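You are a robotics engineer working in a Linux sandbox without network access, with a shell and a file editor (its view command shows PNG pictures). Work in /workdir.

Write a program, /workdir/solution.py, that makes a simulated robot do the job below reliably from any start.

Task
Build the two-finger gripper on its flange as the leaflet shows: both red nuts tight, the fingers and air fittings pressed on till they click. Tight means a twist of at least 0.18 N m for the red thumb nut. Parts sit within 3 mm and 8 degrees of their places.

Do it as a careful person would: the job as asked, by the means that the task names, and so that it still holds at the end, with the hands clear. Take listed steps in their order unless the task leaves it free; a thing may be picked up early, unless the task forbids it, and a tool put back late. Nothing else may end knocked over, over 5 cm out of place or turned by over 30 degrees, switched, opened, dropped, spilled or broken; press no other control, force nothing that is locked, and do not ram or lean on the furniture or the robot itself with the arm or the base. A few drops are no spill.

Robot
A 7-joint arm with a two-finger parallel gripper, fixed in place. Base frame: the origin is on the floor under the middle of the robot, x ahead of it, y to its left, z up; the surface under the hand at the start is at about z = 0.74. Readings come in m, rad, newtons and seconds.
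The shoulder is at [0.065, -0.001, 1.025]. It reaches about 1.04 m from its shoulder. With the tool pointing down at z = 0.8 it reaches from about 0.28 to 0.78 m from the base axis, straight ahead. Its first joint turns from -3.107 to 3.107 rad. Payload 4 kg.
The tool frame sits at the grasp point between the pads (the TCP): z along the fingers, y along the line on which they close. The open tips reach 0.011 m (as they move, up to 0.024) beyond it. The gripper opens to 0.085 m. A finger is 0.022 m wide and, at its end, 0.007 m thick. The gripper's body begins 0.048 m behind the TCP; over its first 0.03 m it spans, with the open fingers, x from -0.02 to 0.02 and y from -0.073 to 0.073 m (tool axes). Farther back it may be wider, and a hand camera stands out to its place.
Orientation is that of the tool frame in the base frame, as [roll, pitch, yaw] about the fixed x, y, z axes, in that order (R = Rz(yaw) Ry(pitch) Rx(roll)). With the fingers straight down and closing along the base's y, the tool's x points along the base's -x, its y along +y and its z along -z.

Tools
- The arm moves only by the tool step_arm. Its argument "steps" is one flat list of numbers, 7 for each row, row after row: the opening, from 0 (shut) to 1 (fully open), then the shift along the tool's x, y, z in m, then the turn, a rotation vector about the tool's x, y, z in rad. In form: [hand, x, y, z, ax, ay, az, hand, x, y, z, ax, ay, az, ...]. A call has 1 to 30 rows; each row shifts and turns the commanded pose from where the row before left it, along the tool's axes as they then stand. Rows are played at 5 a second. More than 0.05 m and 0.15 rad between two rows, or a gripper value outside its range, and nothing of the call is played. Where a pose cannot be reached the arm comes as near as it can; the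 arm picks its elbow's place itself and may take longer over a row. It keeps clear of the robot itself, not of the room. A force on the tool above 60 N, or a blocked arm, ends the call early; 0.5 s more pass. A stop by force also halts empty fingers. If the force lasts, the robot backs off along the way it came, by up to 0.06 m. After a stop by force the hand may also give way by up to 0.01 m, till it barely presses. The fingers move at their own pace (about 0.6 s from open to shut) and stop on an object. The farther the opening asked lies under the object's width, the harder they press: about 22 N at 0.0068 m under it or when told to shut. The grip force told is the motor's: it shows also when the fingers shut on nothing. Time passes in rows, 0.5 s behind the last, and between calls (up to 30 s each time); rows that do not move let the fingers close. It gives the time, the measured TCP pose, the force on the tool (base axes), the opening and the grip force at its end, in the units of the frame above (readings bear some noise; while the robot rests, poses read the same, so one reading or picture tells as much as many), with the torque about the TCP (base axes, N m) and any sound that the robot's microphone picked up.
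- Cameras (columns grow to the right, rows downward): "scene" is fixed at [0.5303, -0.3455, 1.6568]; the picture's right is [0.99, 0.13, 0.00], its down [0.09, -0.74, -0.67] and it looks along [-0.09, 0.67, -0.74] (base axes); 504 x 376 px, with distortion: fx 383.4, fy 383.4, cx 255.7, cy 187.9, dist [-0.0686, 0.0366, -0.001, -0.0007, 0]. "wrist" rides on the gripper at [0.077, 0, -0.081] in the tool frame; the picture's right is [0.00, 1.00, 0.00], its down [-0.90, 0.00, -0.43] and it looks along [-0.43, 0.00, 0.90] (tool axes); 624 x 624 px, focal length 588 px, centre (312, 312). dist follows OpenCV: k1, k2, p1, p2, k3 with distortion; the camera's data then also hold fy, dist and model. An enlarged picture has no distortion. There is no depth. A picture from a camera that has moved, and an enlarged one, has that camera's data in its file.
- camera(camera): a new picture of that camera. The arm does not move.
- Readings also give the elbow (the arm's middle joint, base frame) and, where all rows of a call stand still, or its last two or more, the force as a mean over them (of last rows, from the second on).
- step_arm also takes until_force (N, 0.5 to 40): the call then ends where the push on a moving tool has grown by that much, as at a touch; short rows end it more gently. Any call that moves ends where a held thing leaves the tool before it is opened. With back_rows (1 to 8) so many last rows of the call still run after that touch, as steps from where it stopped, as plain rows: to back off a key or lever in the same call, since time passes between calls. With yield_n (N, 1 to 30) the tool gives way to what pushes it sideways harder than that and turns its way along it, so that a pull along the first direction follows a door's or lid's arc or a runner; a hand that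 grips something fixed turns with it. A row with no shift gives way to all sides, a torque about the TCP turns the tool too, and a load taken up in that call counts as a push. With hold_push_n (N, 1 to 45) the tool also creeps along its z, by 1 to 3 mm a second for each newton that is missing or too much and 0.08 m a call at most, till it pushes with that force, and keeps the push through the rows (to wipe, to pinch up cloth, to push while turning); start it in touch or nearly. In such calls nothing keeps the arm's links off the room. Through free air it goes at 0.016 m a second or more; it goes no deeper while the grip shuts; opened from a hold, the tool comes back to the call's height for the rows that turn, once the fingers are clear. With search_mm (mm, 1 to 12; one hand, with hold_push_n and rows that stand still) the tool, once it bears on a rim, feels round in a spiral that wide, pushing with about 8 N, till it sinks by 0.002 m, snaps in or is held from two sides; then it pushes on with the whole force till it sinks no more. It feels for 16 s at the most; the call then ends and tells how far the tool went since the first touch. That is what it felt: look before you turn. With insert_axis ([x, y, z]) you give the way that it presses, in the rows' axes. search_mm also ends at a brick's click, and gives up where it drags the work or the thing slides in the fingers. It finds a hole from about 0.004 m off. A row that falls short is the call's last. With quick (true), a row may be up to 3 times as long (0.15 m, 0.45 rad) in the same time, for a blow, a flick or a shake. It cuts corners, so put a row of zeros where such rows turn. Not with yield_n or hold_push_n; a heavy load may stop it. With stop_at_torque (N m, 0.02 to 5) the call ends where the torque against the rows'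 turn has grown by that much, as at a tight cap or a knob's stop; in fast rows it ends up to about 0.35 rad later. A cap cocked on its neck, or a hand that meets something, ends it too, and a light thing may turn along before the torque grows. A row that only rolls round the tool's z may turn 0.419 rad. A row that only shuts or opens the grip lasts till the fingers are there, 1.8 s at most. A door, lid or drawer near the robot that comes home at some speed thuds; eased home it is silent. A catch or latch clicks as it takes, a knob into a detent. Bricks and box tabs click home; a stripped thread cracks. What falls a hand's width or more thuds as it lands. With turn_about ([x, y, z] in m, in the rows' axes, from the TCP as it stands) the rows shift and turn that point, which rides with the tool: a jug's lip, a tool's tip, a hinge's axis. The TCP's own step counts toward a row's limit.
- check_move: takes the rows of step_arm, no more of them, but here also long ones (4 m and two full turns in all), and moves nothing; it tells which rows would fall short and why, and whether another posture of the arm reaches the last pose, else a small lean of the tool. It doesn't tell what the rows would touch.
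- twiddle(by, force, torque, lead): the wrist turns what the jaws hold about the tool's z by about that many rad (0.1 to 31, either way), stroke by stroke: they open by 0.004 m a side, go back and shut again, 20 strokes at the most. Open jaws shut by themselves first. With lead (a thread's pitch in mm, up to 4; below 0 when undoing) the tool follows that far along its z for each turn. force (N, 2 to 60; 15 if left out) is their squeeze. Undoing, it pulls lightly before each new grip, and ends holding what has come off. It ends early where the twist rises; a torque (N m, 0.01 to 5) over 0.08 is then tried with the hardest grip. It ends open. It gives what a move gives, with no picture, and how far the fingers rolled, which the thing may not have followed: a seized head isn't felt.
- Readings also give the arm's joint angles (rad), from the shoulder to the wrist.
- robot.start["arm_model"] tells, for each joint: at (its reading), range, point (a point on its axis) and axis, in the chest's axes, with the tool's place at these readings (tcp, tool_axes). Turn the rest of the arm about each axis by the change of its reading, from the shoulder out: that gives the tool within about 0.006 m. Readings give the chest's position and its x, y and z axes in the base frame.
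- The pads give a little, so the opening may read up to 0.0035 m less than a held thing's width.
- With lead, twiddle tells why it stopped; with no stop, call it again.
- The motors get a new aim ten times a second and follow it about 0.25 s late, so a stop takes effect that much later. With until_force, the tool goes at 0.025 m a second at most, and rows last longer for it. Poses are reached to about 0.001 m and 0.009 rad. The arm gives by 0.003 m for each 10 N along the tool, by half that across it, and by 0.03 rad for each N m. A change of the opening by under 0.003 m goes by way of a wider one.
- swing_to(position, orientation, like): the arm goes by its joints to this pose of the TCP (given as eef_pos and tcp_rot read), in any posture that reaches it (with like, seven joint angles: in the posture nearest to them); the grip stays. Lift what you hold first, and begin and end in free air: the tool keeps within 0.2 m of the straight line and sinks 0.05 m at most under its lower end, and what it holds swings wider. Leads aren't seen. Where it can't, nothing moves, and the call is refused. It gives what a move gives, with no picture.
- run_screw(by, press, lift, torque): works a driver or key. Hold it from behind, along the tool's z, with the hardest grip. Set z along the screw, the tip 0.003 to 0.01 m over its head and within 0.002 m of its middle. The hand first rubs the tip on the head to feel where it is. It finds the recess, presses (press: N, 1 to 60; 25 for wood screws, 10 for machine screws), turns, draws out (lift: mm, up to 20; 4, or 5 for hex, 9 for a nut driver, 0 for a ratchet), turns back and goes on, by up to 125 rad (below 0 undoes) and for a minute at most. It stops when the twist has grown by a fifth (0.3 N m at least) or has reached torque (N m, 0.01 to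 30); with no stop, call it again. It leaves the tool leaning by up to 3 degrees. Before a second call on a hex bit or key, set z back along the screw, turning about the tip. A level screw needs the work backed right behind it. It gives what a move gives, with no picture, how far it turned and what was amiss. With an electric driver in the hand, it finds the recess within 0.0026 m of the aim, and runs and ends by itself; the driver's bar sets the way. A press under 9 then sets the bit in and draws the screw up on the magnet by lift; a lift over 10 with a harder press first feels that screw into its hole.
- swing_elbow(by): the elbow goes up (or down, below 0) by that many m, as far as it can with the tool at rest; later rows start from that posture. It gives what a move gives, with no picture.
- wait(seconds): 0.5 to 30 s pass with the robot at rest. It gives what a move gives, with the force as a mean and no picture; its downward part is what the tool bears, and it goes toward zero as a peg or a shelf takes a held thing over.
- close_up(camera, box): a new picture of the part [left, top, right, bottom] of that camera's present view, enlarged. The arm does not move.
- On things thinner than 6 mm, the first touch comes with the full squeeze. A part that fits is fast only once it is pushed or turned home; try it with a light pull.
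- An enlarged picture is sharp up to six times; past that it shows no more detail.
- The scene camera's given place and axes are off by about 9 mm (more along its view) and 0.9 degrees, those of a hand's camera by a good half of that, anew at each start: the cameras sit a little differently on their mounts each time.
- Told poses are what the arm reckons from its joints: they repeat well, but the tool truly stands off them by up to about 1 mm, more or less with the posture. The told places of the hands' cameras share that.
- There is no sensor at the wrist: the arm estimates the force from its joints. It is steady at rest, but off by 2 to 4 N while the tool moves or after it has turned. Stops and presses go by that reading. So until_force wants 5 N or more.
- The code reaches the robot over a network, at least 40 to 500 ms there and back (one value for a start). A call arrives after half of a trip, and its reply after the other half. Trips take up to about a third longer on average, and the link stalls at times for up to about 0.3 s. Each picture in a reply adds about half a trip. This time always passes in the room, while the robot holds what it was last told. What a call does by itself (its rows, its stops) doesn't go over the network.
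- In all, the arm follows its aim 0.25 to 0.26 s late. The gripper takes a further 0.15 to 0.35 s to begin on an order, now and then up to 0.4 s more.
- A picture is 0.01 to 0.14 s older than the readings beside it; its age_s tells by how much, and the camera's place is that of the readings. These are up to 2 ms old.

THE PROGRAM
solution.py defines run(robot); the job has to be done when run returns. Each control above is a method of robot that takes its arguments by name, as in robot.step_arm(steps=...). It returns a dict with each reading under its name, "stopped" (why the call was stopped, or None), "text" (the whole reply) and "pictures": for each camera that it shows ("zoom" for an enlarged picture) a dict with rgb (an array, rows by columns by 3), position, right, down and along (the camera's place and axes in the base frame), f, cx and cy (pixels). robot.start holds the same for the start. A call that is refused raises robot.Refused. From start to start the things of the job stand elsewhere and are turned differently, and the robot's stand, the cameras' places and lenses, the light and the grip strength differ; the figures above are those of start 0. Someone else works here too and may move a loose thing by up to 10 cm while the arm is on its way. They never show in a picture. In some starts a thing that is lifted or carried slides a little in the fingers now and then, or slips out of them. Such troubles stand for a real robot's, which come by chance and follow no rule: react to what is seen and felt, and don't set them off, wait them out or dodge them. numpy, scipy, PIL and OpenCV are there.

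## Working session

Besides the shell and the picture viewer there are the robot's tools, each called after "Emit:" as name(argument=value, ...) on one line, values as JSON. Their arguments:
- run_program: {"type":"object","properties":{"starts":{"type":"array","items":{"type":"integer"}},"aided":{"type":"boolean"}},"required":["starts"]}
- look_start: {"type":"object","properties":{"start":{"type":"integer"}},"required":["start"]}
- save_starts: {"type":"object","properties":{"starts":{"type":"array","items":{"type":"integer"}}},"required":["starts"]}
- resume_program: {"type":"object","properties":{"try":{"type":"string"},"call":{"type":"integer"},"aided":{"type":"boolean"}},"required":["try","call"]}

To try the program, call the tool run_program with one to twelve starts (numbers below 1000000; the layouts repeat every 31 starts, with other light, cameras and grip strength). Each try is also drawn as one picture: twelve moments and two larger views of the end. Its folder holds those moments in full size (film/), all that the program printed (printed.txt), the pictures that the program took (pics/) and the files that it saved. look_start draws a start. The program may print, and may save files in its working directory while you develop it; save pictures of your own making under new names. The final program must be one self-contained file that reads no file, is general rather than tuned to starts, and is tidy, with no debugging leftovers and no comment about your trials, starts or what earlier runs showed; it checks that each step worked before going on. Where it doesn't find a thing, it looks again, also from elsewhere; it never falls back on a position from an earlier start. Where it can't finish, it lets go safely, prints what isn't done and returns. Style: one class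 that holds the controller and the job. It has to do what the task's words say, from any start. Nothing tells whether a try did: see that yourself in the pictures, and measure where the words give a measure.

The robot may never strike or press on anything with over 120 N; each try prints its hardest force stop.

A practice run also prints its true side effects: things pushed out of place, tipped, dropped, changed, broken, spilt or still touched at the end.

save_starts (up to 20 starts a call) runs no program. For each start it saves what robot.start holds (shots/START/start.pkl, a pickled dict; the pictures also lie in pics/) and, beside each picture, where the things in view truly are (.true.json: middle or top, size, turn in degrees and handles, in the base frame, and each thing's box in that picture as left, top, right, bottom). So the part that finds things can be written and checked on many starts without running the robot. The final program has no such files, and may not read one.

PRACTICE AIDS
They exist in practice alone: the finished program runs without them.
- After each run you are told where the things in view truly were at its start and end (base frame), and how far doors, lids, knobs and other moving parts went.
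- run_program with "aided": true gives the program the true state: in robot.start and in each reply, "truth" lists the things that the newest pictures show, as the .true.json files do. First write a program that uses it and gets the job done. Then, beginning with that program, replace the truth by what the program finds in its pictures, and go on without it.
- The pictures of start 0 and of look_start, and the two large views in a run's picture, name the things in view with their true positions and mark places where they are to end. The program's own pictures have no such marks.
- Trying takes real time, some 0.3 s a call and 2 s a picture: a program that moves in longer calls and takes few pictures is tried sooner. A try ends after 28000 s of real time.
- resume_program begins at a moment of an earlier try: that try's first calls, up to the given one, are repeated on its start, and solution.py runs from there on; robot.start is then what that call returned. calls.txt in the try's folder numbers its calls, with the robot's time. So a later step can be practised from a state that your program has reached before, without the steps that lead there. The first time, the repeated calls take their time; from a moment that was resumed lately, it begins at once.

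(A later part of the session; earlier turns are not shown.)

```bash
sort -k2 -n /tmp/mem.log | tail -2; pkill -f "sleep 30"; cd /workdir/runs; for s in 13 1 2 6; do echo == $s; grep -E "FORCED|propped|confirm|SURVEY|PLAN.*(none|PARK)" 030_start$s/dev.txt | sed -E 's/  */ /g; s/\[ /[/g; s/ (block|housing|cover|tip|sensor|fitting|finger|nut|dowel|pinion|rack)\([0-9,-]*\)[0-9.]*//g; s/ n [0-9]+ d.*//' | awk '/ propped /{printf "%s ", $NF; next}{print}' | cut -c1-170; done
```

```text
15:39:34 1636 2348
15:39:04 1640 2344
== 13
#42 SURVEY 0 cpu 13
#91 FORCED DROP rack assembly [576. 274. 839.]
0.95 #146 confirm rack: score 0.76
#146 SURVEY 1 cpu 33 rack(563,286 PROPPED z774)
#146 PLAN rack t 249.4 at [563. 286. 774.] up 1.00 cost 1.1/1.5 gap 70 pt (0, 0, 6.5) lean 0/2 roll 19/13 PARK
#225 FORCED DROP dowel assembly [564. 291. 836.]
0.91 #280 confirm dowel: score 0.62
#280 SURVEY 1 cpu 12 dowel(564,294 up-0.0 PROPPED z777)
#280 PLAN dowel t 456.0 at [564. 294. 777.] up -0.00 cost 23.4/26.9 gap 29.5 pt (0, 0, 9.8) lean 15/6 roll -2/13 PARK
#294 PLAN dowel t 483.4 at [554. 564. 740.] up 1.00 cost 3.0/6.0 gap 20 pt (0, 0, 15.5) lean 15/15 roll 5/-1 PARK
#329 PLAN dowel t 539.5 at [431. 444. 745.] up 0.00 cost 18.4/30.8 gap 20 pt (0, 0, 15.5) lean 30/60 roll 102/85 PARK
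#355 FORCED DROP dowel assembly [474. 348. 837.]
0.96 #410 confirm dowel: score 0.55
0.12 0.61 0.00 0.05 0.12 #440 confirm dowel: score 0.05
#440 SURVEY 1 cpu 23
0.94 #493 confirm dowel: score 0.47
0.08 0.08 0.00 0.08 0.00 #511 SURVEY 2 cpu 26
0.96 #565 confirm dowel: score 0.64
#565 SURVEY 3 cpu 15 dowel(465,343 up0.0 PROPPED z761)
#565 PLAN dowel t 899.4 at [465. 343. 761.] up 0.00 cost 27.2/44.6 gap 15 pt (0, 0, 15.5) lean 30/60 roll 121/85 PARK
#637 SURVEY 1 cpu 8
#637 PLAN cover none [765. 337. 740.]
#675 SURVEY 0 cpu 6
#675 PLAN cover none [742. 337. 740.]
#714 SURVEY 0 cpu 6
#740 FORCED DROP nut assembly [591. 228. 832.]
#775 SURVEY 1 cpu 7 nut(632,185 up-1.0)0.91
#775 PLAN nut t 1247.9 at [664. 403. 740.] up 1.00 cost 3.0/6.1 gap 35.6 pt (0, 0, 11) lean 15/15 roll -0/13 PARK
#816 PLAN nut t 1502.5 at [632. 185. 755.] up -1.00 cost 42.3/50.9 gap 35.6 pt (0, 0, 11) lean 60/30 roll 69/102 PARK
#820 PLAN nut t 1508.6 at [632. 185. 755.] up -1.00 cost 18.9/42.1 gap 35.6 pt (0, 0, 11) lean 30/60 roll 59/85 PARK
#836 PLAN nut t 1539.0 at [607. 64. 753.] up 0.00 cost 6.4/19.8 gap 35.6 pt (0, 0, 11) lean 30/60 roll 82/68 PARK
#840 PLAN nut t 1545.0 at [606. 52. 744.] up 0.82 cost 3.4/7.4 gap 35.6 pt (0, 0, 11) lean 15/20 roll 82/13 PARK
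#898 SURVEY 1 cpu 7
#963 FORCED DROP finger assembly [504. 381. 897.]
0.49 0.89 #1018 confirm finger: score 0.04
0.08 0.19 0.09 0.15 #1036 SURVEY 1 cpu 162
0.92 #1093 confirm finger: score 0.22
0.34 0.03 0.21 0.11 0.01 #1111 SURVEY 2 cpu 154
0.50 0.89 #1169 confirm finger: score 0.24
0.25 0.10 0.13 0.03 #1199 confirm finger: score 0.05
#1199 SURVEY 3 cpu 151
== 1
#42 SURVEY 0 cpu 13
#92 FORCED DROP rack assembly [418. 350. 838.]
0.91 #147 confirm rack: score 0.89
#147 SURVEY 1 cpu 33 rack(406,362 PROPPED z773)
#147 PLAN rack t 296.2 at [406. 362. 773.] up 1.00 cost 0.6/0.6 gap 18 pt (20, 0, 18) lean 0/0 roll -86/-5 PARK
#275 FORCED DROP nut assembly [386. 320. 831.]
0.90 #330 confirm nut: score 0.45
0.00 0.00 0.91 #342 confirm nut: score 0.58
#342 SURVEY 1 cpu 20 nut(384,321 PROPPED z782)
#375 FORCED DROP nut assembly [318. 418. 832.]
#410 SURVEY 1 cpu 6 nut(331,594 up-1.0)0.82
#410 PLAN nut t 962.3 at [331. 594. 755.] up -1.00 cost 23.3/32.2 gap 35.6 pt (0, 0, 11) lean 60/30 roll 74/-74 PARK
#428 PLAN nut t 1011.2 at [454. 445. 753.] up 0.00 cost 6.5/20.0 gap 35.6 pt (0, 0, 11) lean 30/60 roll 104/84 PARK
#507 FORCED DROP finger assembly [347. 381. 897.]
#541 SURVEY 1 cpu 12 finger(406,490 up-0.1)0.88
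#545 PLAN finger t 1404.0 at [406. 490. 751.] up -0.07 cost 19.4/54.3 gap 59 pt (0, 0, 24.5) lean 30/60 roll -60/66 PARK
#561 PLAN finger t 1440.0 at [482. 239. 748.] up -0.01 cost 10.2/22.7 gap 25.9 pt (0, 0, 27) lean 30/61 roll -25/90 PARK
#598 SURVEY 2 cpu 14 finger(483,217 up-0.1)0.95
#602 PLAN finger t 1521.4 at [483. 217. 751.] up -0.07 cost 27.2/40.4 gap 59 pt (0, 0, 24.5) lean 60/30 roll 68/-38 PARK
#621 PLAN finger t 1565.9 at [191. 543. 748.] up -0.01 cost 22.0/34.4 gap 25.9 pt (0, 0, 27) lean 30/61 roll -128/66 PARK
#668 FORCED DROP tip assembly [405. 314. 880.]
0.99 #723 confirm tip: score 0.69
#723 SURVEY 1 cpu 17 tip(404,314 PROPPED z796)
#751 FORCED DROP tip assembly [362. 375. 881.]
0.91 #806 confirm tip: score 0.52
0.00 0.00 0.00 0.00 0.00 #825 SURVEY 1 cpu 53
0.89 #878 confirm tip: score 0.64
#878 SURVEY 2 cpu 20 tip(335,336 PROPPED z773)
#973 SURVEY 3 cpu 7
#977 PLAN tip t 2245.2 at [450. 450. 758.] up -1.00 cost 16.5/33.6 gap 30 pt (0, 0, 11) lean 30/60 roll -73/84 PARK
#993 PLAN tip t 2280.6 at [515. 383. 750.] up 0.00 cost 8.5/33.9 gap 30 pt (0, 0, 11) lean 30/60 roll 82/76 PARK
== 2
#42 SURVEY 0 cpu 13
#142 FORCED DROP dowel assembly [439. 265. 837.]
0.83 #197 confirm dowel: score 0.72
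#197 SURVEY 1 cpu 11 dowel(439,265 PROPPED z773)
#259 FORCED DROP nut assembly [426. 278. 832.]
0.94 #314 confirm nut: score 0.55
0.00 0.00 0.92 #326 confirm nut: score 0.53
0.00 0.00 #345 SURVEY 1 cpu 25
0.94 #424 confirm nut: score 0.72
#424 SURVEY 1 cpu 14 nut(409,273 up0.0 PROPPED z788)
#424 PLAN nut t 796.5 at [409. 273. 788.] up 0.00 cost 1.3/3.2 gap 35.6 pt (0, 0, 11) lean 1/0 roll 12/81 PARK
#438 PLAN nut t 832.4 at [507. 422. 753.] up 0.00 cost 12.6/18.7 gap 35.6 pt (0, 0, 11) lean 60/30 roll 83/8 PARK
#442 PLAN nut t 838.2 at [504. 420. 753.] up 0.00 cost 12.6/18.7 gap 35.6 pt (0, 0, 11) lean 60/30 roll 83/8 PARK
#499 FORCED DROP finger assembly [416. 304. 851.]
0.72 #555 confirm finger: score 0.83
#555 SURVEY 1 cpu 43 finger(407,294 up-0.3 PROPPED z793)
#559 PLAN finger t 1214.8 at [407. 294. 793.] up -0.29 cost 3.7/6.1 gap 25.9 pt (0, 0, 27) lean 15/1 roll 10/100 PARK
#597 PLAN finger t 1280.2 at [524. 218. 748.] up -0.01 cost 16.7/23.0 gap 25.9 pt (0, 0, 27) lean 60/31 roll 102/-29 PARK
#626 FORCED DROP finger assembly [334. 344. 898.]
#660 SURVEY 1 cpu 13 finger(299,315 up-0.5)0.84
#664 PLAN finger t 1399.4 at [299. 315. 768.] up -0.50 cost 0.2/2.1 gap 25.9 pt (0, 0, 27) lean 0/0 roll -43/101 PARK
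#680 PLAN finger t 1430.4 at [527. 211. 768.] up -0.50 cost 12.4/18.9 gap 25.9 pt (0, 0, 27) lean 60/30 roll 102/-88 PARK
#698 PLAN finger t 1468.4 at [303. 474. 753.] up 0.87 cost 0.4/6.4 gap 25.9 pt (0, 0, 27) lean 0/30 roll -89/10 PARK
#731 FORCED DROP tip assembly [441. 328. 882.]
#766 SURVEY 1 cpu 6 tip(503,419 up-0.0)0.99
#786 PLAN tip t 1598.0 at [503. 419. 750.] up -0.00 cost 0.1/0.8 gap 30 pt (0, 0, 11) lean 0/0 roll 27/88 PARK
#790 PLAN tip t 1604.4 at [496. 402. 750.] up -0.00 cost 0.1/0.8 gap 30 pt (0, 0, 11) lean 0/0 roll 27/88 PARK
#805 PLAN tip t 1628.7 at [561. 337. 750.] up 0.00 cost 14.4/21.0 gap 30 pt (0, 0, 11) lean 60/30 roll -93/8 PARK
#835 FORCED DROP tip assembly [376. 367. 882.]
#870 SURVEY 1 cpu 4
#874 PLAN tip t 1738.7 at [358. 570. 750.] up -0.00 cost 0.1/1.9 gap 30 pt (0, 0, 11) lean 0/0 roll 27/82 PARK
#889 PLAN tip t 1763.2 at [510. 388. 750.] up 0.00 cost 8.5/22.3 gap 30 pt (0, 0, 11) lean 30/60 roll 81/91 PARK
#893 PLAN tip t 1767.3 at [501. 404. 750.] up 0.00 cost 14.4/21.2 gap 30 pt (0, 0, 11) lean 60/30 roll 84/-60 PARK
== 6
#44 SURVEY 0 cpu 13
0.87 #128 confirm pinion: score 0.59
#128 SURVEY 1 cpu 14 pinion(364,360 up0.6 PROPPED z773)
#128 PLAN pinion t 199.8 at [364. 360. 773.] up 0.63 cost 13.2/25.0 gap 36.5 pt (0, 0, 10.5) lean 0/51 roll 156/103 PARK
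#238 FORCED DROP dowel assembly [337. 399. 835.]
0.85 #294 confirm dowel: score 0.76
#294 SURVEY 1 cpu 12 dowel(338,399 up0.3 PROPPED z776)
#294 PLAN dowel t 449.1 at [338. 399. 776.] up 0.27 cost 35.6/44.7 gap 20 pt (0, 0, 15.5) lean 5/16 roll 23/76 PARK
#308 PLAN dowel t 475.1 at [442. 454. 745.] up 0.00 cost 18.4/30.8 gap 20 pt (0, 0, 15.5) lean 30/60 roll -104/-84 PARK
#427 SURVEY 1 cpu 7
#466 FORCED DROP finger assembly [369. 337. 851.]
0.39 0.02 0.02 0.83 #523 confirm finger: score 0.80
#523 SURVEY 1 cpu 99 finger(367,336 PROPPED z783)
#559 FORCED DROP finger assembly [324. 396. 898.]
0.90 #614 confirm finger: score 0.91
#614 SURVEY 1 cpu 38 finger(331,369 up-0.6 PROPPED z807)
#618 PLAN finger none [331. 369. 807.]
0.87 #672 confirm finger: score 0.89
#672 SURVEY 2 cpu 39 finger(331,369 up-0.6 PROPPED z807)
#676 PLAN finger none [331. 369. 807.]
0.45 0.10 0.00 0.27 0.07 0.19 #736 SURVEY 3 cpu 140
```

```bash
cd /workdir/dev; ls -la; wc -l *.py; cat build.sh; ps aux | grep -v grep | grep -E "free -m|while" | head
```

```text
total 159076
drwxr-xr-x 2 agent agent      4096 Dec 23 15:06 .
drwxr-xr-x 8 agent agent      4096 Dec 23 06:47 ..
-rw-r--r-- 1 agent agent      1941 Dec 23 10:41 a_head.py
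-rw-r--r-- 1 agent agent      6115 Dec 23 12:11 b_solid.py
-rwxr-xr-x 1 agent agent       272 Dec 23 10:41 build.sh
-rw-r--r-- 1 agent agent      7806 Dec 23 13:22 c_models.py
-rw-r--r-- 1 agent agent     13464 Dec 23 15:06 d2_find.py
-rw-r--r-- 1 agent agent      9705 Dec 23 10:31 d2_find_v2.py
-rw-r--r-- 1 agent agent      9660 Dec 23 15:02 d_vision.py
-rw-r--r-- 1 agent agent     49157 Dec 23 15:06 e_job.py
-rw-r--r-- 1 agent agent     15086 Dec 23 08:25 e_job_old.py
-rw-r--r-- 1 agent agent     35735 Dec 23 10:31 e_job_v2.py
-rw-r--r-- 1 agent agent     47294 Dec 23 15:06 e_job_v3.py
-rw-r--r-- 1 agent agent       332 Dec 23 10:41 ed.py
-rw-r--r-- 1 agent agent       648 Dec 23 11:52 jt.py
-rw-r--r-- 1 agent agent      2668 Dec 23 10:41 ld.py
-rwxr-xr-x 1 agent agent       444 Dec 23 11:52 lg.sh
-rw-r--r-- 1 agent agent      1403 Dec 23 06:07 lib0.py
-rw-r--r-- 1 agent agent       112 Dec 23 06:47 m.py
-rw-r--r-- 1 agent agent       406 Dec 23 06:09 mont.py
-rw-r--r-- 1 agent agent 162450081 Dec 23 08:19 obs.pkl
-rw-r--r-- 1 agent agent       410 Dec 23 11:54 ov.py
-rw-r--r-- 1 agent agent      8512 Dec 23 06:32 pm.py
-rw-r--r-- 1 agent agent       927 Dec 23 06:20 rect.py
-rw-r--r-- 1 agent agent      1536 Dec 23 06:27 t1.py
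-rw-r--r-- 1 agent agent      1355 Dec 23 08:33 t10.py
-rw-r--r-- 1 agent agent       398 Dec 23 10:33 t11.py
-rw-r--r-- 1 agent agent       878 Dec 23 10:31 t12.py
-rw-r--r-- 1 agent agent      1643 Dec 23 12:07 t13.py
-rw-r--r-- 1 agent agent      1187 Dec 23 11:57 t14.py
-rw-r--r-- 1 agent agent       963 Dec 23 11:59 t15.py
-rw-r--r-- 1 agent agent      1009 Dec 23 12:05 t16.py
-rw-r--r-- 1 agent agent       432 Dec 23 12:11 t17.py
-rw-r--r-- 1 agent agent      1144 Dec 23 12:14 t18.py
-rw-r--r-- 1 agent agent       651 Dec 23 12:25 t19.py
-rw-r--r-- 1 agent agent      1349 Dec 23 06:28 t2.py
-rw-r--r-- 1 agent agent       937 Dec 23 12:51 t20.py
-rw-r--r-- 1 agent agent       718 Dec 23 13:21 t21.py
-rw-r--r-- 1 agent agent      1179 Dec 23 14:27 t22.py
-rw-r--r-- 1 agent agent       933 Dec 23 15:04 t23.py
-rw-r--r-- 1 agent agent      1693 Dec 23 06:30 t3.py
-rw-r--r-- 1 agent agent      1155 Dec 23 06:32 t4.py
-rw-r--r-- 1 agent agent      1201 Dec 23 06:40 t5.py
-rw-r--r-- 1 agent agent      1094 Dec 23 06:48 t6.py
-rw-r--r-- 1 agent agent      1629 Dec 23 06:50 t7.py
-rw-r--r-- 1 agent agent      1108 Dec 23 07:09 t8.py
-rw-r--r-- 1 agent agent      2452 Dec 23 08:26 t9.py
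-rw-r--r-- 1 agent agent       548 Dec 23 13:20 tw.py
-rw-r--r-- 1 agent agent       307 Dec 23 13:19 tx.py
-rw-r--r-- 1 agent agent      8888 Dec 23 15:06 z_dev.py
-rw-r--r-- 1 agent agent       160 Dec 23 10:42 z_drop1.py
-rw-r--r-- 1 agent agent       247 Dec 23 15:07 z_drop2.py
-rw-r--r-- 1 agent agent      1899 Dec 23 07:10 z_exp1.py
-rw-r--r-- 1 agent agent       910 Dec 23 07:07 z_exp2.py
-rw-r--r-- 1 agent agent      1953 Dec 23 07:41 z_exp3.py
-rw-r--r-- 1 agent agent      1216 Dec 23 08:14 z_exp3h.py
-rw-r--r-- 1 agent agent      1139 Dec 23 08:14 z_exp4.py
-rw-r--r-- 1 agent agent      1095 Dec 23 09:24 z_exp5.py
-rw-r--r-- 1 agent agent       895 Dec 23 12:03 z_exp6.py
-rw-r--r-- 1 agent agent      1350 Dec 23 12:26 z_regrasp.py
    78 a_head.py
   109 b_solid.py
   148 c_models.py
   253 d2_find.py
   178 d2_find_v2.py
   184 d_vision.py
   870 e_job.py
   299 e_job_old.py
   660 e_job_v2.py
   842 e_job_v3.py
     5 ed.py
     8 jt.py
    54 ld.py
    32 lib0.py
     3 m.py
     9 mont.py
     5 ov.py
   131 pm.py
    14 rect.py
    26 t1.py
    24 t10.py
     6 t11.py
    12 t12.py
    25 t13.py
    18 t14.py
    13 t15.py
    15 t16.py
     6 t17.py
    13 t18.py
    10 t19.py
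    24 t2.py
    21 t20.py
    10 t21.py
    21 t22.py
    14 t23.py
    31 t3.py
    21 t4.py
    19 t5.py
    18 t6.py
    23 t7.py
    16 t8.py
    31 t9.py
     7 tw.py
     4 tx.py
   124 z_dev.py
     3 z_drop1.py
     6 z_drop2.py
    33 z_exp1.py
    19 z_exp2.py
    40 z_exp3.py
    25 z_exp3h.py
    20 z_exp4.py
    17 z_exp5.py
    16 z_exp6.py
    23 z_regrasp.py
  4636 total
#!/bin/bash
# build.sh [dev tails...]; without tails the DEV lines are stripped
cd /workdir/dev; cat a_head.py b_solid.py c_models.py d_vision.py d2_find.py e_job.py "$@" > ../solution.py
[ $# = 0 ] && sed -i '/# DEV$/d' ../solution.py
python -m py_compile ../solution.py
```

```bash
cd /workdir/dev; cat e_job.py | sed -n 1,520p
```

```text
# ---------------------------------------------------------------- the job

def kind(colours, period, every=180, *pinches, drop=0.0):
    """A kind of thing: its colours, the turn in degrees after which it looks the same, and how it is held.

    A pinch is the point between the fingertips, the line on which they close and the width there;
    it repeats every so many degrees. The part is let go drop mm above its seat.
    """
    return Record(colours=colours.split(), period=period, every=every, pinches=pinches, drop=drop)


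X, Y, Z = np.eye(3)
PARTS = {
    "block": kind("brass", 180),
    "housing": kind("steel", 360, 180, ((0, -39.7, 14), Y, 32.5)),
    "cover": kind("blue", 180, 180, *[((x, 0, 6.2), Y, 58) for x in (0, 15, -15, 30, -30)]),
    "nut": kind("red", ROUND, 15, ((0, 0, 11), Y, 25.6), ((0, 0, 7.4), Z, 14.8)),
    "tip": kind("orange", 90, 90, ((0, 0, 11), Y, 20), ((0, 0, 9), Z, 17.9)),
    "pinion": kind("brass", 30, 30, ((0, 0, 10.5), apply(pose(yaw=15 * DEG), Y), 26.5), ((0, 0, 5.6), Z, 11.2), drop=6.3),
    "sensor": kind("green", ROUND, 15, ((0, 0, 28.5), Y, 13.2), ((0, 0, 17), Z, 34)),
    "fitting": kind("blue brass", 60, 15, ((0, 0, 15.5), Y, 15.5), ((0, 0, 14.5), Z, 28.9)),
    "finger": kind("black", 360, 90, ((0, 0, 27), Y, 15.9), ((0, 0, 24.5), Z, 49)),
    "dowel": kind("black", ROUND, 15, ((0, 0, 15.5), Y, 10), ((0, 0, 9.8), Z, 19.5), drop=1.6),
    "rack": kind("steel", 360, 180, ((20, 0, 18), Y, 8), ((0, 0, 6.5), X, 60), ((-10, 0, 5.6), Z, 11.2)),
}
SNAPPING = "finger", "fitting"


def step_of(name, x, y, z, yaw, entry, host=None):
    """A step of the leaflet: the seat on the flange, how far above it the part first meets
    the others, and the earlier step whose part it has to match."""
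    return Record(name=name, seat=pose(x, y, z, yaw * DEG), entry=entry, host=host)


LEAFLET = [
    step_of("housing", 0, 0, 0, 0, 34),
    step_of("pinion", 0, 0, 5.9, 0, 11.7),
    step_of("rack", 6, 18.8, 5.9, 0, 11.7, host=1),
    step_of("rack", -6, -18.8, 5.9, 180, 11.7, host=1),
    step_of("dowel", 42, 0, 5.6, 0, 12),
    step_of("dowel", -42, 0, 5.6, 0, 12),
    step_of("cover", 0, 0, 17.6, 0, 17.8),
    step_of("nut", 68, 0, 25.1, 0, 8.9),
    step_of("nut", -68, 0, 25.1, 0, 8.9),
    step_of("finger", 26, 0, 26.4, 0, 9, host=2),
    step_of("finger", -26, 0, 26.4, 180, 9, host=3),
    step_of("tip", 26, 0, 63.7, 0, 11.7, host=9),
    step_of("tip", -26, 0, 63.7, 0, 11.7, host=10),
    step_of("fitting", 34, -43, 9.7, 90, 7.9),
    step_of("fitting", -34, -43, 9.7, 90, 7.9),
    step_of("sensor", 0, -43, 5.6, 0, 12),
]

# The points, in the flange's axes, that the hand camera looks at to see the whole work area.
SURVEY = [(0, 90), (-160, 90), (-320, 90), (-320, -90), (-160, -90),
          (0, -90), (170, -90), (350, -90), (400, 110), (200, 90)]
PITCH_RADIUS = 12.0
RACK_PLAY = 0.35
ATTEMPTS = 10


def likeliest_offset(misses):
    """Where a seat most likely is, relative to where it was seen, given the offsets that have missed it."""
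    grid = np.mgrid[-20:21, -20:21].reshape(2, -1).T / 10
    chance = np.exp(-np.square(grid).sum(1) / (2 * 0.7 ** 2))
    for miss in misses:
        chance *= 1 - 0.9 * np.exp(-np.square(grid - miss).sum(1) / (2 * 0.45 ** 2))
    return grid[chance.argmax()]


class Builder:
    """Controls the arm and does the job."""

    def __init__(self, robot):
        self.robot = robot
        pieces = shapes()
        pieces["covered"] = pieces["housing"] + [(low + 17.6 * UP, high + 17.6 * UP, colour)
                                                 for low, high, colour in pieces["cover"]]
        self.models = {name: solid(some) for name, some in pieces.items()}
        self.rests = {name: resting_poses(self.models[name], PARTS[name].period) for name in PARTS}
        self.read(robot.start)
        self.aim, self.gap = self.hand, 85.0
        self.camera = inverse(self.hand) @ told_camera(robot.start["pictures"]["wrist"])
        self.base = self.table = self.held = None
        self.built, self.loose, self.furniture = [], [], np.zeros((0, 3))
        self.goal, self.shunned, self.vain, self.fast = self.hand, [], [], False

    # ----- moving

    def read(self, reply):
        self.reply = reply
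        self.hand = frame(Rotation.from_euler("xyz", reply["tcp_rot"]).as_matrix(), np.array(reply["eef_pos"]) * 1000)
        self.width = reply["finger_gap"] * 1000
        if "snap" in str(reply.get("heard")) or "pop" in str(reply.get("heard")):
            self.fast = str(reply["heard"]).rfind("snap") > str(reply["heard"]).rfind("pop")

    def play(self, poses, **options):
        """Takes the hand through the poses, a row for each. True if it ended at a touch that was asked for."""
        self.goal = poses[-1]
        for first in range(0, len(poses), 30):
            path, rows = [self.aim] + poses[first:first + 30], []
            for before, after in zip(path, path[1:]):
                step = inverse(before) @ after
                rows += [self.gap / 85, *step[:3, 3] / 1000, *turn_between(np.eye(4), step)]
            self.read(self.robot.step_arm(steps=[float(v) for v in rows], **options))
            stop = self.reply["stopped"]
            if stop and "as was asked" not in stop:
                self.aim = self.hand
                raise RuntimeError(stop)
            self.aim = path[-1] if not stop else min(
                (blend(a, b, t) for a, b in zip(path, path[1:]) for t in np.linspace(0, 1, 6)),
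                key=lambda p: np.linalg.norm(p[:3, 3] - self.hand[:3, 3]))
            if self.held and self.width < self.held.width / 2:
                raise RuntimeError("it slipped out of the fingers")
            if stop:
                return True
        return False

    def move(self, *goals, stride=40.0):
        """Moves through free air in straight lines, and comes to rest."""
        poses = [self.aim]
        for goal in goals:
            poses += path_between(poses[-1], goal, stride)
        self.play(poses[1:] + poses[-1:] * 2)
        short = np.linalg.norm(self.hand[:3, 3] - self.aim[:3, 3]) + 50 * np.linalg.norm(turn_between(self.hand, self.aim))
        self.aim = blend(self.aim, self.hand, 1.0 if short > 3 else 0.8)
        if short > 12:
            raise RuntimeError("the arm fell short of a pose")

    def feel(self, goal, stride=1.0, force=8.0):
        """Moves towards the goal until the push has grown by force. True if it has."""
        return self.play(path_between(self.aim, goal, stride), until_force=force)

    def grip(self, gap):
        self.gap = float(np.clip(gap, 0, 85))
        self.play([self.aim])

    def unwind(self):
        """Turns the wrist back to the middle of its range."""
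        self.play([self.aim @ pose(yaw=angle) for angle in np.linspace(0, self.reply["joint angles"][6], 10)[1:]])

    def swing(self, joints):
        """Keeps the hand's pose and takes the posture that is nearest to the joint angles."""
        angles = Rotation.from_matrix(self.aim[:3, :3]).as_euler("xyz")
        self.read(self.robot.swing_to(position=(self.aim[:3, 3] / 1000).tolist(), orientation=angles.tolist(),
                                      like=[float(angle) for angle in joints]))

    def straighten(self):
        """Takes the hand up and out of a strained pose, and brings a wrist that has flipped or wound up back."""
        with suppress(RuntimeError):
            self.move(raised(self.aim, np.clip(TABLE + 200 - self.aim[2, 3], 0, 60)), stride=10)
        joints, bearing = self.reply["joint angles"], azimuth(self.aim[:3, 3])
        if abs(joints[4]) > 130 * DEG or joints[5] < 0:
            bearing = min(bearing, 30 * DEG)
            with suppress(RuntimeError):
                self.move(raised(self.aim, 60), hand_at(apply(pose(yaw=bearing), (450, 0, TABLE + 330))))
            self.swing(np.r_[bearing, self.robot.start["joint angles"][1:6], 0])
        elif abs(joints[6]) > 150 * DEG:
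            self.unwind()
        if strain(self.aim):
            reach = np.clip(np.hypot(*self.aim[:2, 3]), 450, 700)
            self.move(hand_at(apply(pose(yaw=bearing), (reach, 0, TABLE + 200))), stride=25)

    def spare_elbow(self, goal):
        """Swings the elbow, where need be, so that it stays clear of the mast on the robot's stand."""
        joints = np.array(self.reply["joint angles"])
        swivel = joints[2] - np.array([0, 0.26 * (attitude(goal)[1] - attitude(self.aim)[1])])
        limit = 1.3 * (62 * DEG - max(azimuth(wrist_of(hand) + SHOULDER) for hand in (self.aim, goal)))
        change = min(max(0, -80 * DEG - swivel.min()), limit - swivel.max())
        if abs(change) > 3 * DEG:
            joints[[0, 2]] += (change + np.sign(change) * 5 * DEG) / 0.6
            try:
                self.swing(joints)
            except self.robot.Refused:
                self.read(self.robot.swing_elbow(by=0.03))

    def outline(self, gap):
        """Boxes round the hand and what it holds."""
        if not self.held:
            return hand_boxes(gap)
        corners = apply(self.held.place, self.models[self.held.name].hull)
        return np.vstack([hand_boxes(self.held.width), np.r_[corners.min(0), corners.max(0)]])

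    def travel(self, goal):
        """Goes up, across above everything that stands on the table, and down to the goal."""
        boxes, points = self.outline(self.gap), self.obstacles()
        hanging = max(-(boxes.reshape(-1, 2, 3) * end[2, :3]).min(1).sum(1).min() for end in (self.aim, goal))
        for height in TABLE + hanging + np.arange(60, 300, 15):
            up, over = (raised(end, max(0, height - end[2, 3])) for end in (self.aim, goal))
            if all(clearance(hand, boxes, points) > 10 for hand in path_between(up, over, 15)):
                break
        if np.linalg.norm(goal[:2, 3] - self.aim[:2, 3]) < 15 and np.linalg.norm(turn_between(self.aim, goal)) < 0.15:
            return self.move(goal, stride=20)
        self.move(up, stride=25)
        self.spare_elbow(goal)
        self.move(over, goal, stride=30 if self.held else 40)

    def clear_above(self, hand, least=60):
        """The first pose, at least so far above this one, in which the open hand is well clear."""
        points = self.obstacles()
        return raised(hand, next((by for by in range(least, 150, 10)
                                  if clearance(raised(hand, by), hand_boxes(85), points) > 8), 150))

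    # ----- looking

    def look(self):
        view = view_of(self.robot.camera(camera="wrist")["pictures"]["wrist"], self.hand @ self.camera)
        view.fingers = [(solid(pads(self.width) + links(self.width), spacing=30), self.hand)]
        return view

    def closer(self, view, points):
        """The view and, if the points fill little of it, an enlarged picture of them."""
        pixels = np.clip(project(view, points), 0, 623)
        half = int(max(np.ptp(pixels, axis=0).max() / 2 + 16, 52))
        if half > 240:
            return [view]
        u, v = np.clip((pixels.min(0) + pixels.max(0)) / 2, half, 624 - half).astype(int).tolist()
        reply = self.robot.close_up(camera="wrist", box=[u - half, v - half, u + half, v + half])
        zoom = view_of(reply["pictures"]["zoom"], view.camera)
        zoom.fingers = view.fingers
        return [view, zoom]

    def look_at(self, target, distance=400.0):
        """A view of the target from above, and from a distance that keeps the hand over the leaflet."""
        hands = []
        for tilt in sorted(range(0, 70, 5), key=lambda tilt: abs(tilt - 26)):
            hand = leaning_out(target, tilt * DEG)
            hand = pose(*target - apply(hand @ self.camera, distance * UP)) @ hand
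            hands.append(raised(hand, max(0, TABLE + distance - 110 - hand[2, 3])))
        self.gap = 85.0
        self.travel(self.clear_above(min(hands, key=strain), 0))
        return self.look()

    def calibrate(self, view):
        """Finds how the camera truly sits on the hand, from where it sees the pads. True if that is clear."""
        model, spread, view.fingers = solid(pads(self.width)), (5, 5, 5, DEG, DEG, DEG), []
        tries = search(model, [pose(*depth * view.camera[:3, 2]) @ self.hand for depth in range(-30, 31, 3)],
                       view, 15, 0.7, level=False)
        best = max((fit(model, place, [view], spread=spread) for place in tries), key=lambda r: r.score)
        corners = apply(best.place, model.hull)
        zooms = [self.closer(view, corners[side * model.hull[:, 1] > 0])[-1] for side in (1, -1)]
        best = fit(model, best.place, [view] + zooms, spread=spread)
        if best.score > 0.7:
            self.camera = inverse(best.place) @ view.camera
        return best.score > 0.7

    def find_flange(self):
        """Finds the flange roughly, in the scene picture or else from the hand, then closely."""
        picture = self.robot.close_up(camera="scene", box=[0, 0, 504, 376])["pictures"]["zoom"]
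        for angle in None, 40, 0, 80, -40:
            view = view_of(picture, told_camera(picture)) if angle is None else self.look_at(
                apply(pose(yaw=angle * DEG), (600, 0, TABLE)), 550)
            contrast, rough = spot_flange(view)
            if contrast < 0.5 or not any(self.calibrate(self.look_at(apply(rough, (x, 90, -16)))) for x in (0, 120, -120)):
                continue
            views = [self.look_at(apply(rough, (x, y, -16))) for x, y in ((-40, -60), (60, 40))]
            found = recognise(self.models["flange"], [rough @ pose(yaw=a * DEG) for a in range(-8, 9, 2)], views, 40)
            if found.score > 0.6:
                self.base = fit(self.models["flange"], found.place, views).place
                return
        raise RuntimeError("the flange was not found")

    def lying_at(self, name, spot, views, others, rests):
        """For each of the resting poses, the best fit of a part that lies so near the spot."""
        model = self.models[name]
        return [recognise(model, all_round(spot, rest, PARTS[name].period, 6 if model.radius > 50 else 10),
                          views, 10 + min(model.radius / 2, 28), others) for rest in rests]

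    def is_new(self, name, result):
        """Whether a fit is neither a known thing nor a faint likeness that was looked into in vain."""
        model = self.models[name]
        middles = [apply(at, model.middle) for body, at in self.things() if body is model]
        middles += [middle for other, middle in self.vain if other == name and result.score < 0.8]
        return all(np.linalg.norm(middle - apply(result.place, model.middle)) > model.radius / 2 for middle in middles)

    def survey(self, round_=0):
        """Looks over the table for the parts. Later rounds look from elsewhere, and allow for a fallen part."""
        shift = 45 * np.array([np.cos(2.4 * round_), np.sin(2.4 * round_)]) * (round_ > 0)
        views = [self.look_at(apply(self.base, (*shift + spot, -16))) for spot in SURVEY]
        earlier = [part for part in self.loose if not part.propped]
< truncated lines 283-284 >
...AFLET[len(self.built):]] + ["block"]
        for name, about in PARTS.items():
            model, wanted, known = self.models[name], needed.count(name), self.things()
            fallen = round_ > 0 and name == needed[0]
            spots = likely_spots(self.table, about.colours, model.radius, known, wanted + 6 + round_) if wanted else []
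            found = [best_of(self.lying_at(name, (*spot[:2], TABLE), views, known, self.rests[name][:9 if fallen else 1]))
                     for spot in spots]
            found = sorted((result for result in found if result.score > 0.6), key=lambda result: -result.score)
            for result in found:
                unmoved = any(np.linalg.norm((part.place - result.place)[:3, 3]) < 4 for part in earlier)
                if wanted and (result.score > 0.74 or unmoved or not fallen) and self.is_new(name, result):
                    wanted -= 1
                    self.loose.append(Record(name=name, place=on_table(model, result.place), propped=False))
                    self.seen(name, result)  # DEV
            if wanted and fallen:
                faint = [apply(result.place, model.middle) for result in found if self.is_new(name, result)]
        self.free = self.table.top & ~taken(self.table, self.things())
        self.furniture = furniture(self.table, self.things())
        if faint is not None:
            self.find_propped(LEAFLET[len(self.built)], faint, views, round_)

    def look_round(self, spot, round_=0, distance=230):
        """Yields three close views of a spot, from different sides."""
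        for k in range(3):
            yield self.look_at(apply(pose(*spot, round_ + k * 120 * DEG), (50, 0, 0)), distance)

    def propped_at(self, name, spot, views, round_):
        """The best fit of a part that lies near the spot at any tilt."""
        model, period = self.models[name], PARTS[name].period
        downs = [*(-rest[2, :3] for rest in self.rests[name]), *unit(np.random.default_rng(round_).normal(size=(600, 3)))]
        downs = distinct([down for down in downs if down[2] < 0.1 or not is_reversible(model)], period)
        places = [place for down in downs for place in all_round(spot, lying(model, down), period, 15)]
        places = [pose(*spot - apply(place, model.middle)) @ place for place in places]
        results = [recognise(model, [raised(place, depth) for place in places], views, 10 + model.radius / 3,
                             self.things(), True) for depth in range(-16, 17, 8)]
        self.note("propped " + name, best_of(results), model, views, pose(*spot))  # DEV
        return max(results, key=lambda result: result.score * self.is_new(name, result))

    def confirm(self, name, guess, round_):
        """Takes a propped part among the loose ones if enlarged views bear the guess out. True if they do."""
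        model = self.models[name]
        middle, corners = apply(guess.place, model.middle), apply(guess.place, model.hull)
        views = [self.closer(view, corners)[-1] for view in self.look_round(middle, round_ + 1)]
        found = recognise(model, [guess.place], views, 3, self.things(), True)
        self.note("confirm " + name, found, model, views, guess.place)  # DEV
        if found.score < 0.55:
            self.vain.append((name, middle))
            return False
        self.loose.append(Record(name=name, place=found.place, propped=True))
        return True

    def find_propped(self, step, faint, views, round_):
        """Looks closely for a fallen part: on the assembly, against another thing, or where it was faintly seen."""
        model, guesses = self.models[step.name], []
        close = list(self.look_round(apply(self.base, (0, -10, 25)), round_, 250))
        self.refit_base(close[0])
        middle = footprints(self.table, self.assembly(), 15)
        beside = footprints(self.table, self.things(), 20) & ~middle & morph(self.table.top, cv2.MORPH_ERODE, 30 / CELL)
        on_top = [*odd_spots(self.table, middle, close, self.things(), model.radius)[:3],
                  apply(self.base @ step.seat, model.middle)]
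        around = [*faint[:2], *odd_spots(self.table, beside, views, self.things(), model.radius)[:2]]
        for k, spot in enumerate(on_top + around):
            views = close if k < len(on_top) else list(self.look_round(spot, round_))
            guess = self.propped_at(step.name, spot, views, round_)
            if guess.score < 0.7:
                guesses.append(guess)
            elif self.is_new(step.name, guess) and self.confirm(step.name, guess, round_):
                return
        for guess in sorted(guesses, key=lambda guess: -guess.score)[:2]:
            if guess.score > 0.5 and self.is_new(step.name, guess) and self.confirm(step.name, guess, round_):
                return

    def assembly(self, but=None):
        if self.base is None:
            return []
        return [(self.models["flange"], self.base)] + [(self.models[part.name], self.base @ part.place)
                                                       for part in self.built if part is not but]

    def things(self, but=None):
        return self.assembly() + [(self.models[part.name], part.place) for part in self.loose if part is not but]

    def obstacles(self, near=None, but=None):
        points = np.vstack([self.furniture] + [apply(place, model.dots) for model, place in self.things(but)])
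        if near is None:
            return points
        return points[np.linalg.norm(points[:, :2] - near[:2], axis=1) < 180 + 2.5 * (points[:, 2] - TABLE)]

    def refit_base(self, view, others=()):
        """Fits the big parts of the assembly, which tell best where it is."""
        names = [part.name for part in self.built]
        model = self.models["covered" if "cover" in names else "housing" if names else "flange"]
        small = [thing for thing, name in zip(self.assembly()[1:], names) if name not in ("housing", "cover")]
        result = fit(model, self.base, [view], [*others, *small], slack=2, most=900,
                     spread=(0.7, 0.7, 0.3, 0.1 * DEG, 0.1 * DEG, 0.3 * DEG))
        self.note("base", result, model, [view], self.base)  # DEV
        if result.score > 0.5:
            self.base = result.place

    def refit_built(self, part, views, others=(), spread=(0.5, 0.5, 2, DEG, DEG, 3 * DEG)):
        """Fits a part of the assembly; the pose that results is in the flange's axes."""
        spread = np.array(spread) * [1, 1, 1, 1, 1, 1 if PARTS[part.name].period > ROUND else 0.01]
        result = fit(self.models[part.name], self.base @ part.place, views, [*others, *self.assembly(part)],
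                     spread=spread, axes=self.base[:3, :3])
        self.note("built " + part.name, result, self.models[part.name], views, self.base @ part.place, self.base[:3, :3])  # DEV
        result.place = inverse(self.base) @ result.place
        return result

    # ----- planning

    def awkward(self, hand, gap, points):
        """How hard a pose of the hand among the points is; infinite if it cannot be taken."""
        pad, rest = lowest(hand, gap)
        if hand[2, 2] > -0.45 or pad < TABLE - 7 or rest < TABLE + 5 or strain(hand) or strain(raised(hand, 60)):
            return np.inf
        room = clearance(hand, hand_boxes(gap), points)
        failures = sum(np.linalg.norm(hand[:2, 3] - other[:2, 3]) < 25 and np.abs(hand - other)[:3, :3].max() < 0.2
                       for other in self.shunned)
        lean, roll = attitude(hand)
        cost = max(0, 4 - room) ** 2 + 2 * max(0, TABLE - pad) + np.linalg.norm(lean) / DEG / 5 + abs(roll) / 4
        return cost + 8 * failures if room > -0.5 else np.inf

    def holds(self, part, shifts=(0, -4, 4, -7, 7)):
        """The ways to take a part where it lies, the easiest first. place is the part's pose in the hand.

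        The pinch lies 5 mm behind the ends of the pads, less where the ground is in the way, and
        one of the shifts off their middle.
        """
        model, about = self.models[part.name], PARTS[part.name]
        near, own = self.obstacles(part.place[:3, 3], part), apply(part.place, model.dots)
        floor, steepest, found = own[:, 2].min(), 45 if model.radius > 50 else 60, []
        for rank, (point, line, width) in enumerate(about.pinches):
            lines = [line, -line] if line[2] else [apply(pose(yaw=a * DEG), line) for a in range(0, 360, about.every)]
            for closing, pitch, shift in product(lines @ part.place[:3, :3].T, range(-steepest, steepest + 1, 15), shifts):
                bank = np.arcsin(np.clip(closing[2], -1, 1))
                if abs(bank) > (40 if part.propped else 27) * DEG:
                    continue
                hand = (pose(*apply(part.place, point), azimuth(closing) - np.pi / 2) @ turn(bank * X)
                        @ turn(pitch * DEG * Y) @ pose(shift, 0, tip_reach(width) - 5) @ DOWN)
                hand = raised(hand, max(0, floor + 1 - lowest(hand, width)[0]))
                x, y, z = apply(inverse(hand) @ part.place, point)
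                cover = min(11 - abs(x), tip_reach(width) - z)
                for gap, narrow in ((width + 10, 0), (width + 5, 2)) if cover > 1.5 and abs(y) < 1.5 else ():
                    cost = self.awkward(hand, gap, near) + narrow + rank + 3 * (5 - cover) + abs(bank / DEG) + abs(shift) / 2
                    if cost < np.inf and clearance(hand, hand_boxes(gap), own) > 0:
                        found.append(Record(name=part.name, place=inverse(hand) @ part.place, point=point,
                                            width=width, gap=gap, cost=cost))
        return sorted(found, key=lambda hold: hold.cost)

    def seating_cost(self, hold, seat, entry, points):
        """How hard it is to put a part that is held so into the seat, with a free view of it."""
        hand = self.base @ raised(seat, PARTS[hold.name].drop) @ inverse(hold.place)
        lean = np.arccos(np.clip(-hold.place[2, 2], -1, 1)) / DEG
        if lean > 50 or hold.name == "nut" and (lean > 4 or np.hypot(*apply(hold.place, hold.point)[:2]) > 2):
            return np.inf
        cost = self.awkward(hand, hold.width + 5, points)
        if cost < np.inf:
            eye, hull = raised(hand @ self.camera, entry + 12)[:3, 3], self.models[hold.name].hull[::8]
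            sight = apply(self.base @ raised(seat, entry + 12), hull) - eye
            cost += 6 * sum((cast(body, at, eye, unit(sight))[0] < np.linalg.norm(sight, axis=1)).mean()
                            for body, at in self.assembly()[8:])
        return cost

    def plan_seating(self, holds, step):
        """The best of the holds for a step, with the seat turned to suit it, or None."""
        points, costs, best = self.obstacles(apply(self.base, step.seat[:3, 3])), {}, Record(cost=np.inf)
        for hold in takewhile(lambda hold: hold.cost < best.cost, holds):
            for spin in range(0, 360, PARTS[step.name].period):
                seat = step.seat @ pose(yaw=spin * DEG)
                key = tuple(np.round((seat @ inverse(hold.place))[:3] * [20, 20, 20, 1]).flat)
                if key not in costs:
                    costs[key] = self.seating_cost(hold, seat, step.entry, points)
                if hold.cost + costs[key] < best.cost:
                    best = Record(cost=hold.cost + costs[key], hold=hold, seat=seat)
        return best if best.cost < np.inf else None

    def free_spots(self, radius):
        """A few points of the table, the best first, with room round them and in easy reach."""
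        cells, spots = self.table.cells, []
        room = ndimage.distance_transform_edt(self.free & ~footprints(self.table, self.things(), 2)) * CELL
        merit = (np.minimum(room, radius + 55) - 0.02 * np.linalg.norm(cells - self.base[:3, 3], axis=2)
                 - np.maximum(0, np.abs(np.hypot(cells[..., 0], cells[..., 1]) - 630) - 70) / 2)
        for _ in range(4):
            spots.append(cells[np.unravel_index(merit.argmax(), merit.shape)] * [1, 1, 0] + TABLE * UP)
            merit[np.linalg.norm(cells - spots[-1], axis=2) < 60] = -np.inf
        return spots

    def parkings(self, holds, rest, spot):
        """For each turn on a spot of the table, the best of the holds to set a part down in a resting pose."""
        points, tried, best = self.obstacles(spot), set(), {}
        spins = [rest @ pose(yaw=a * DEG) for a in range(0, 360, 360 if rest[2, 2] > 0.99 else PARTS[holds[0].name].period)]
        for hold in holds:
            slopes = [(spun @ inverse(hold.place))[2] for spun in spins]
            k = min(range(len(spins)), key=lambda k: (round(abs(slopes[k][1]), 1), slopes[k][2]))
            key = hold.width, *np.round(slopes[k] * [20, 20, 20, 1])
            for yaw in range(0, 360, 30) if key not in tried and abs(slopes[k][1]) < 0.5 else ():
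                place, least = pose(*spot, yaw * DEG) @ spins[k], best[yaw].cost if yaw in best else np.inf
                cost = hold.cost + 10 * abs(place[:2, 2] @ unit(spot[:2]))
                if cost < least:
                    cost += self.awkward(place @ inverse(hold.place), hold.width + 10, points)
                if cost < least:
                    best[yaw] = Record(cost=cost, hold=hold, seat=None, place=place)
            tried.add(key)
        return sorted(best.values(), key=lambda plan: plan.cost)

    def plan_parking(self, holds, least=None):
        """The best way to set a part down as upright as it can be (at least so much), or None.

        A part that lies head down is turned by a quarter, from where it tips onto its foot.
        One that has to stay lying is laid so that the next grip can get it more upright.
        """
        if not holds:
            return None
        name, model = holds[0].name, self.models[holds[0].name]
        rests = self.rests[name] + [lying(model, unit(rest[2, 2] * rest[2, :3] - UP))
                                    for rest in self.rests[name] if -0.9 < rest[2, 2] < -0.2]
        rests = sorted((rest for rest in rests if least is None or rest[2, 2] > least), key=lambda rest: -round(rest[2, 2], 1))
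        for rest, spot in product(rests, self.free_spots(model.radius)):
            for plan in self.parkings(holds, rest, spot)[:4]:
                if rest[2, 2] > 0.85 or least is not None or self.plan_parking(
                        self.holds(Record(name=name, place=plan.place, propped=False)), rest[2, 2] + 0.3):
                    return plan
        return None

    def plan(self, part, step):
        """How to take a part: straight to its seat, else to a better place on the table; None if neither."""
        if part.place[2, 2] < 0.99:
            return self.plan_parking(self.holds(part))
        for shifts in (0,), (-4, 4, -7, 7):
            holds = self.holds(part, shifts)
            plan = self.plan_seating(holds, step) or self.plan_parking(holds, 0.99)
            if plan:
                return plan
        return None

    # ----- handling

    def look_before(self, part, plan):
```

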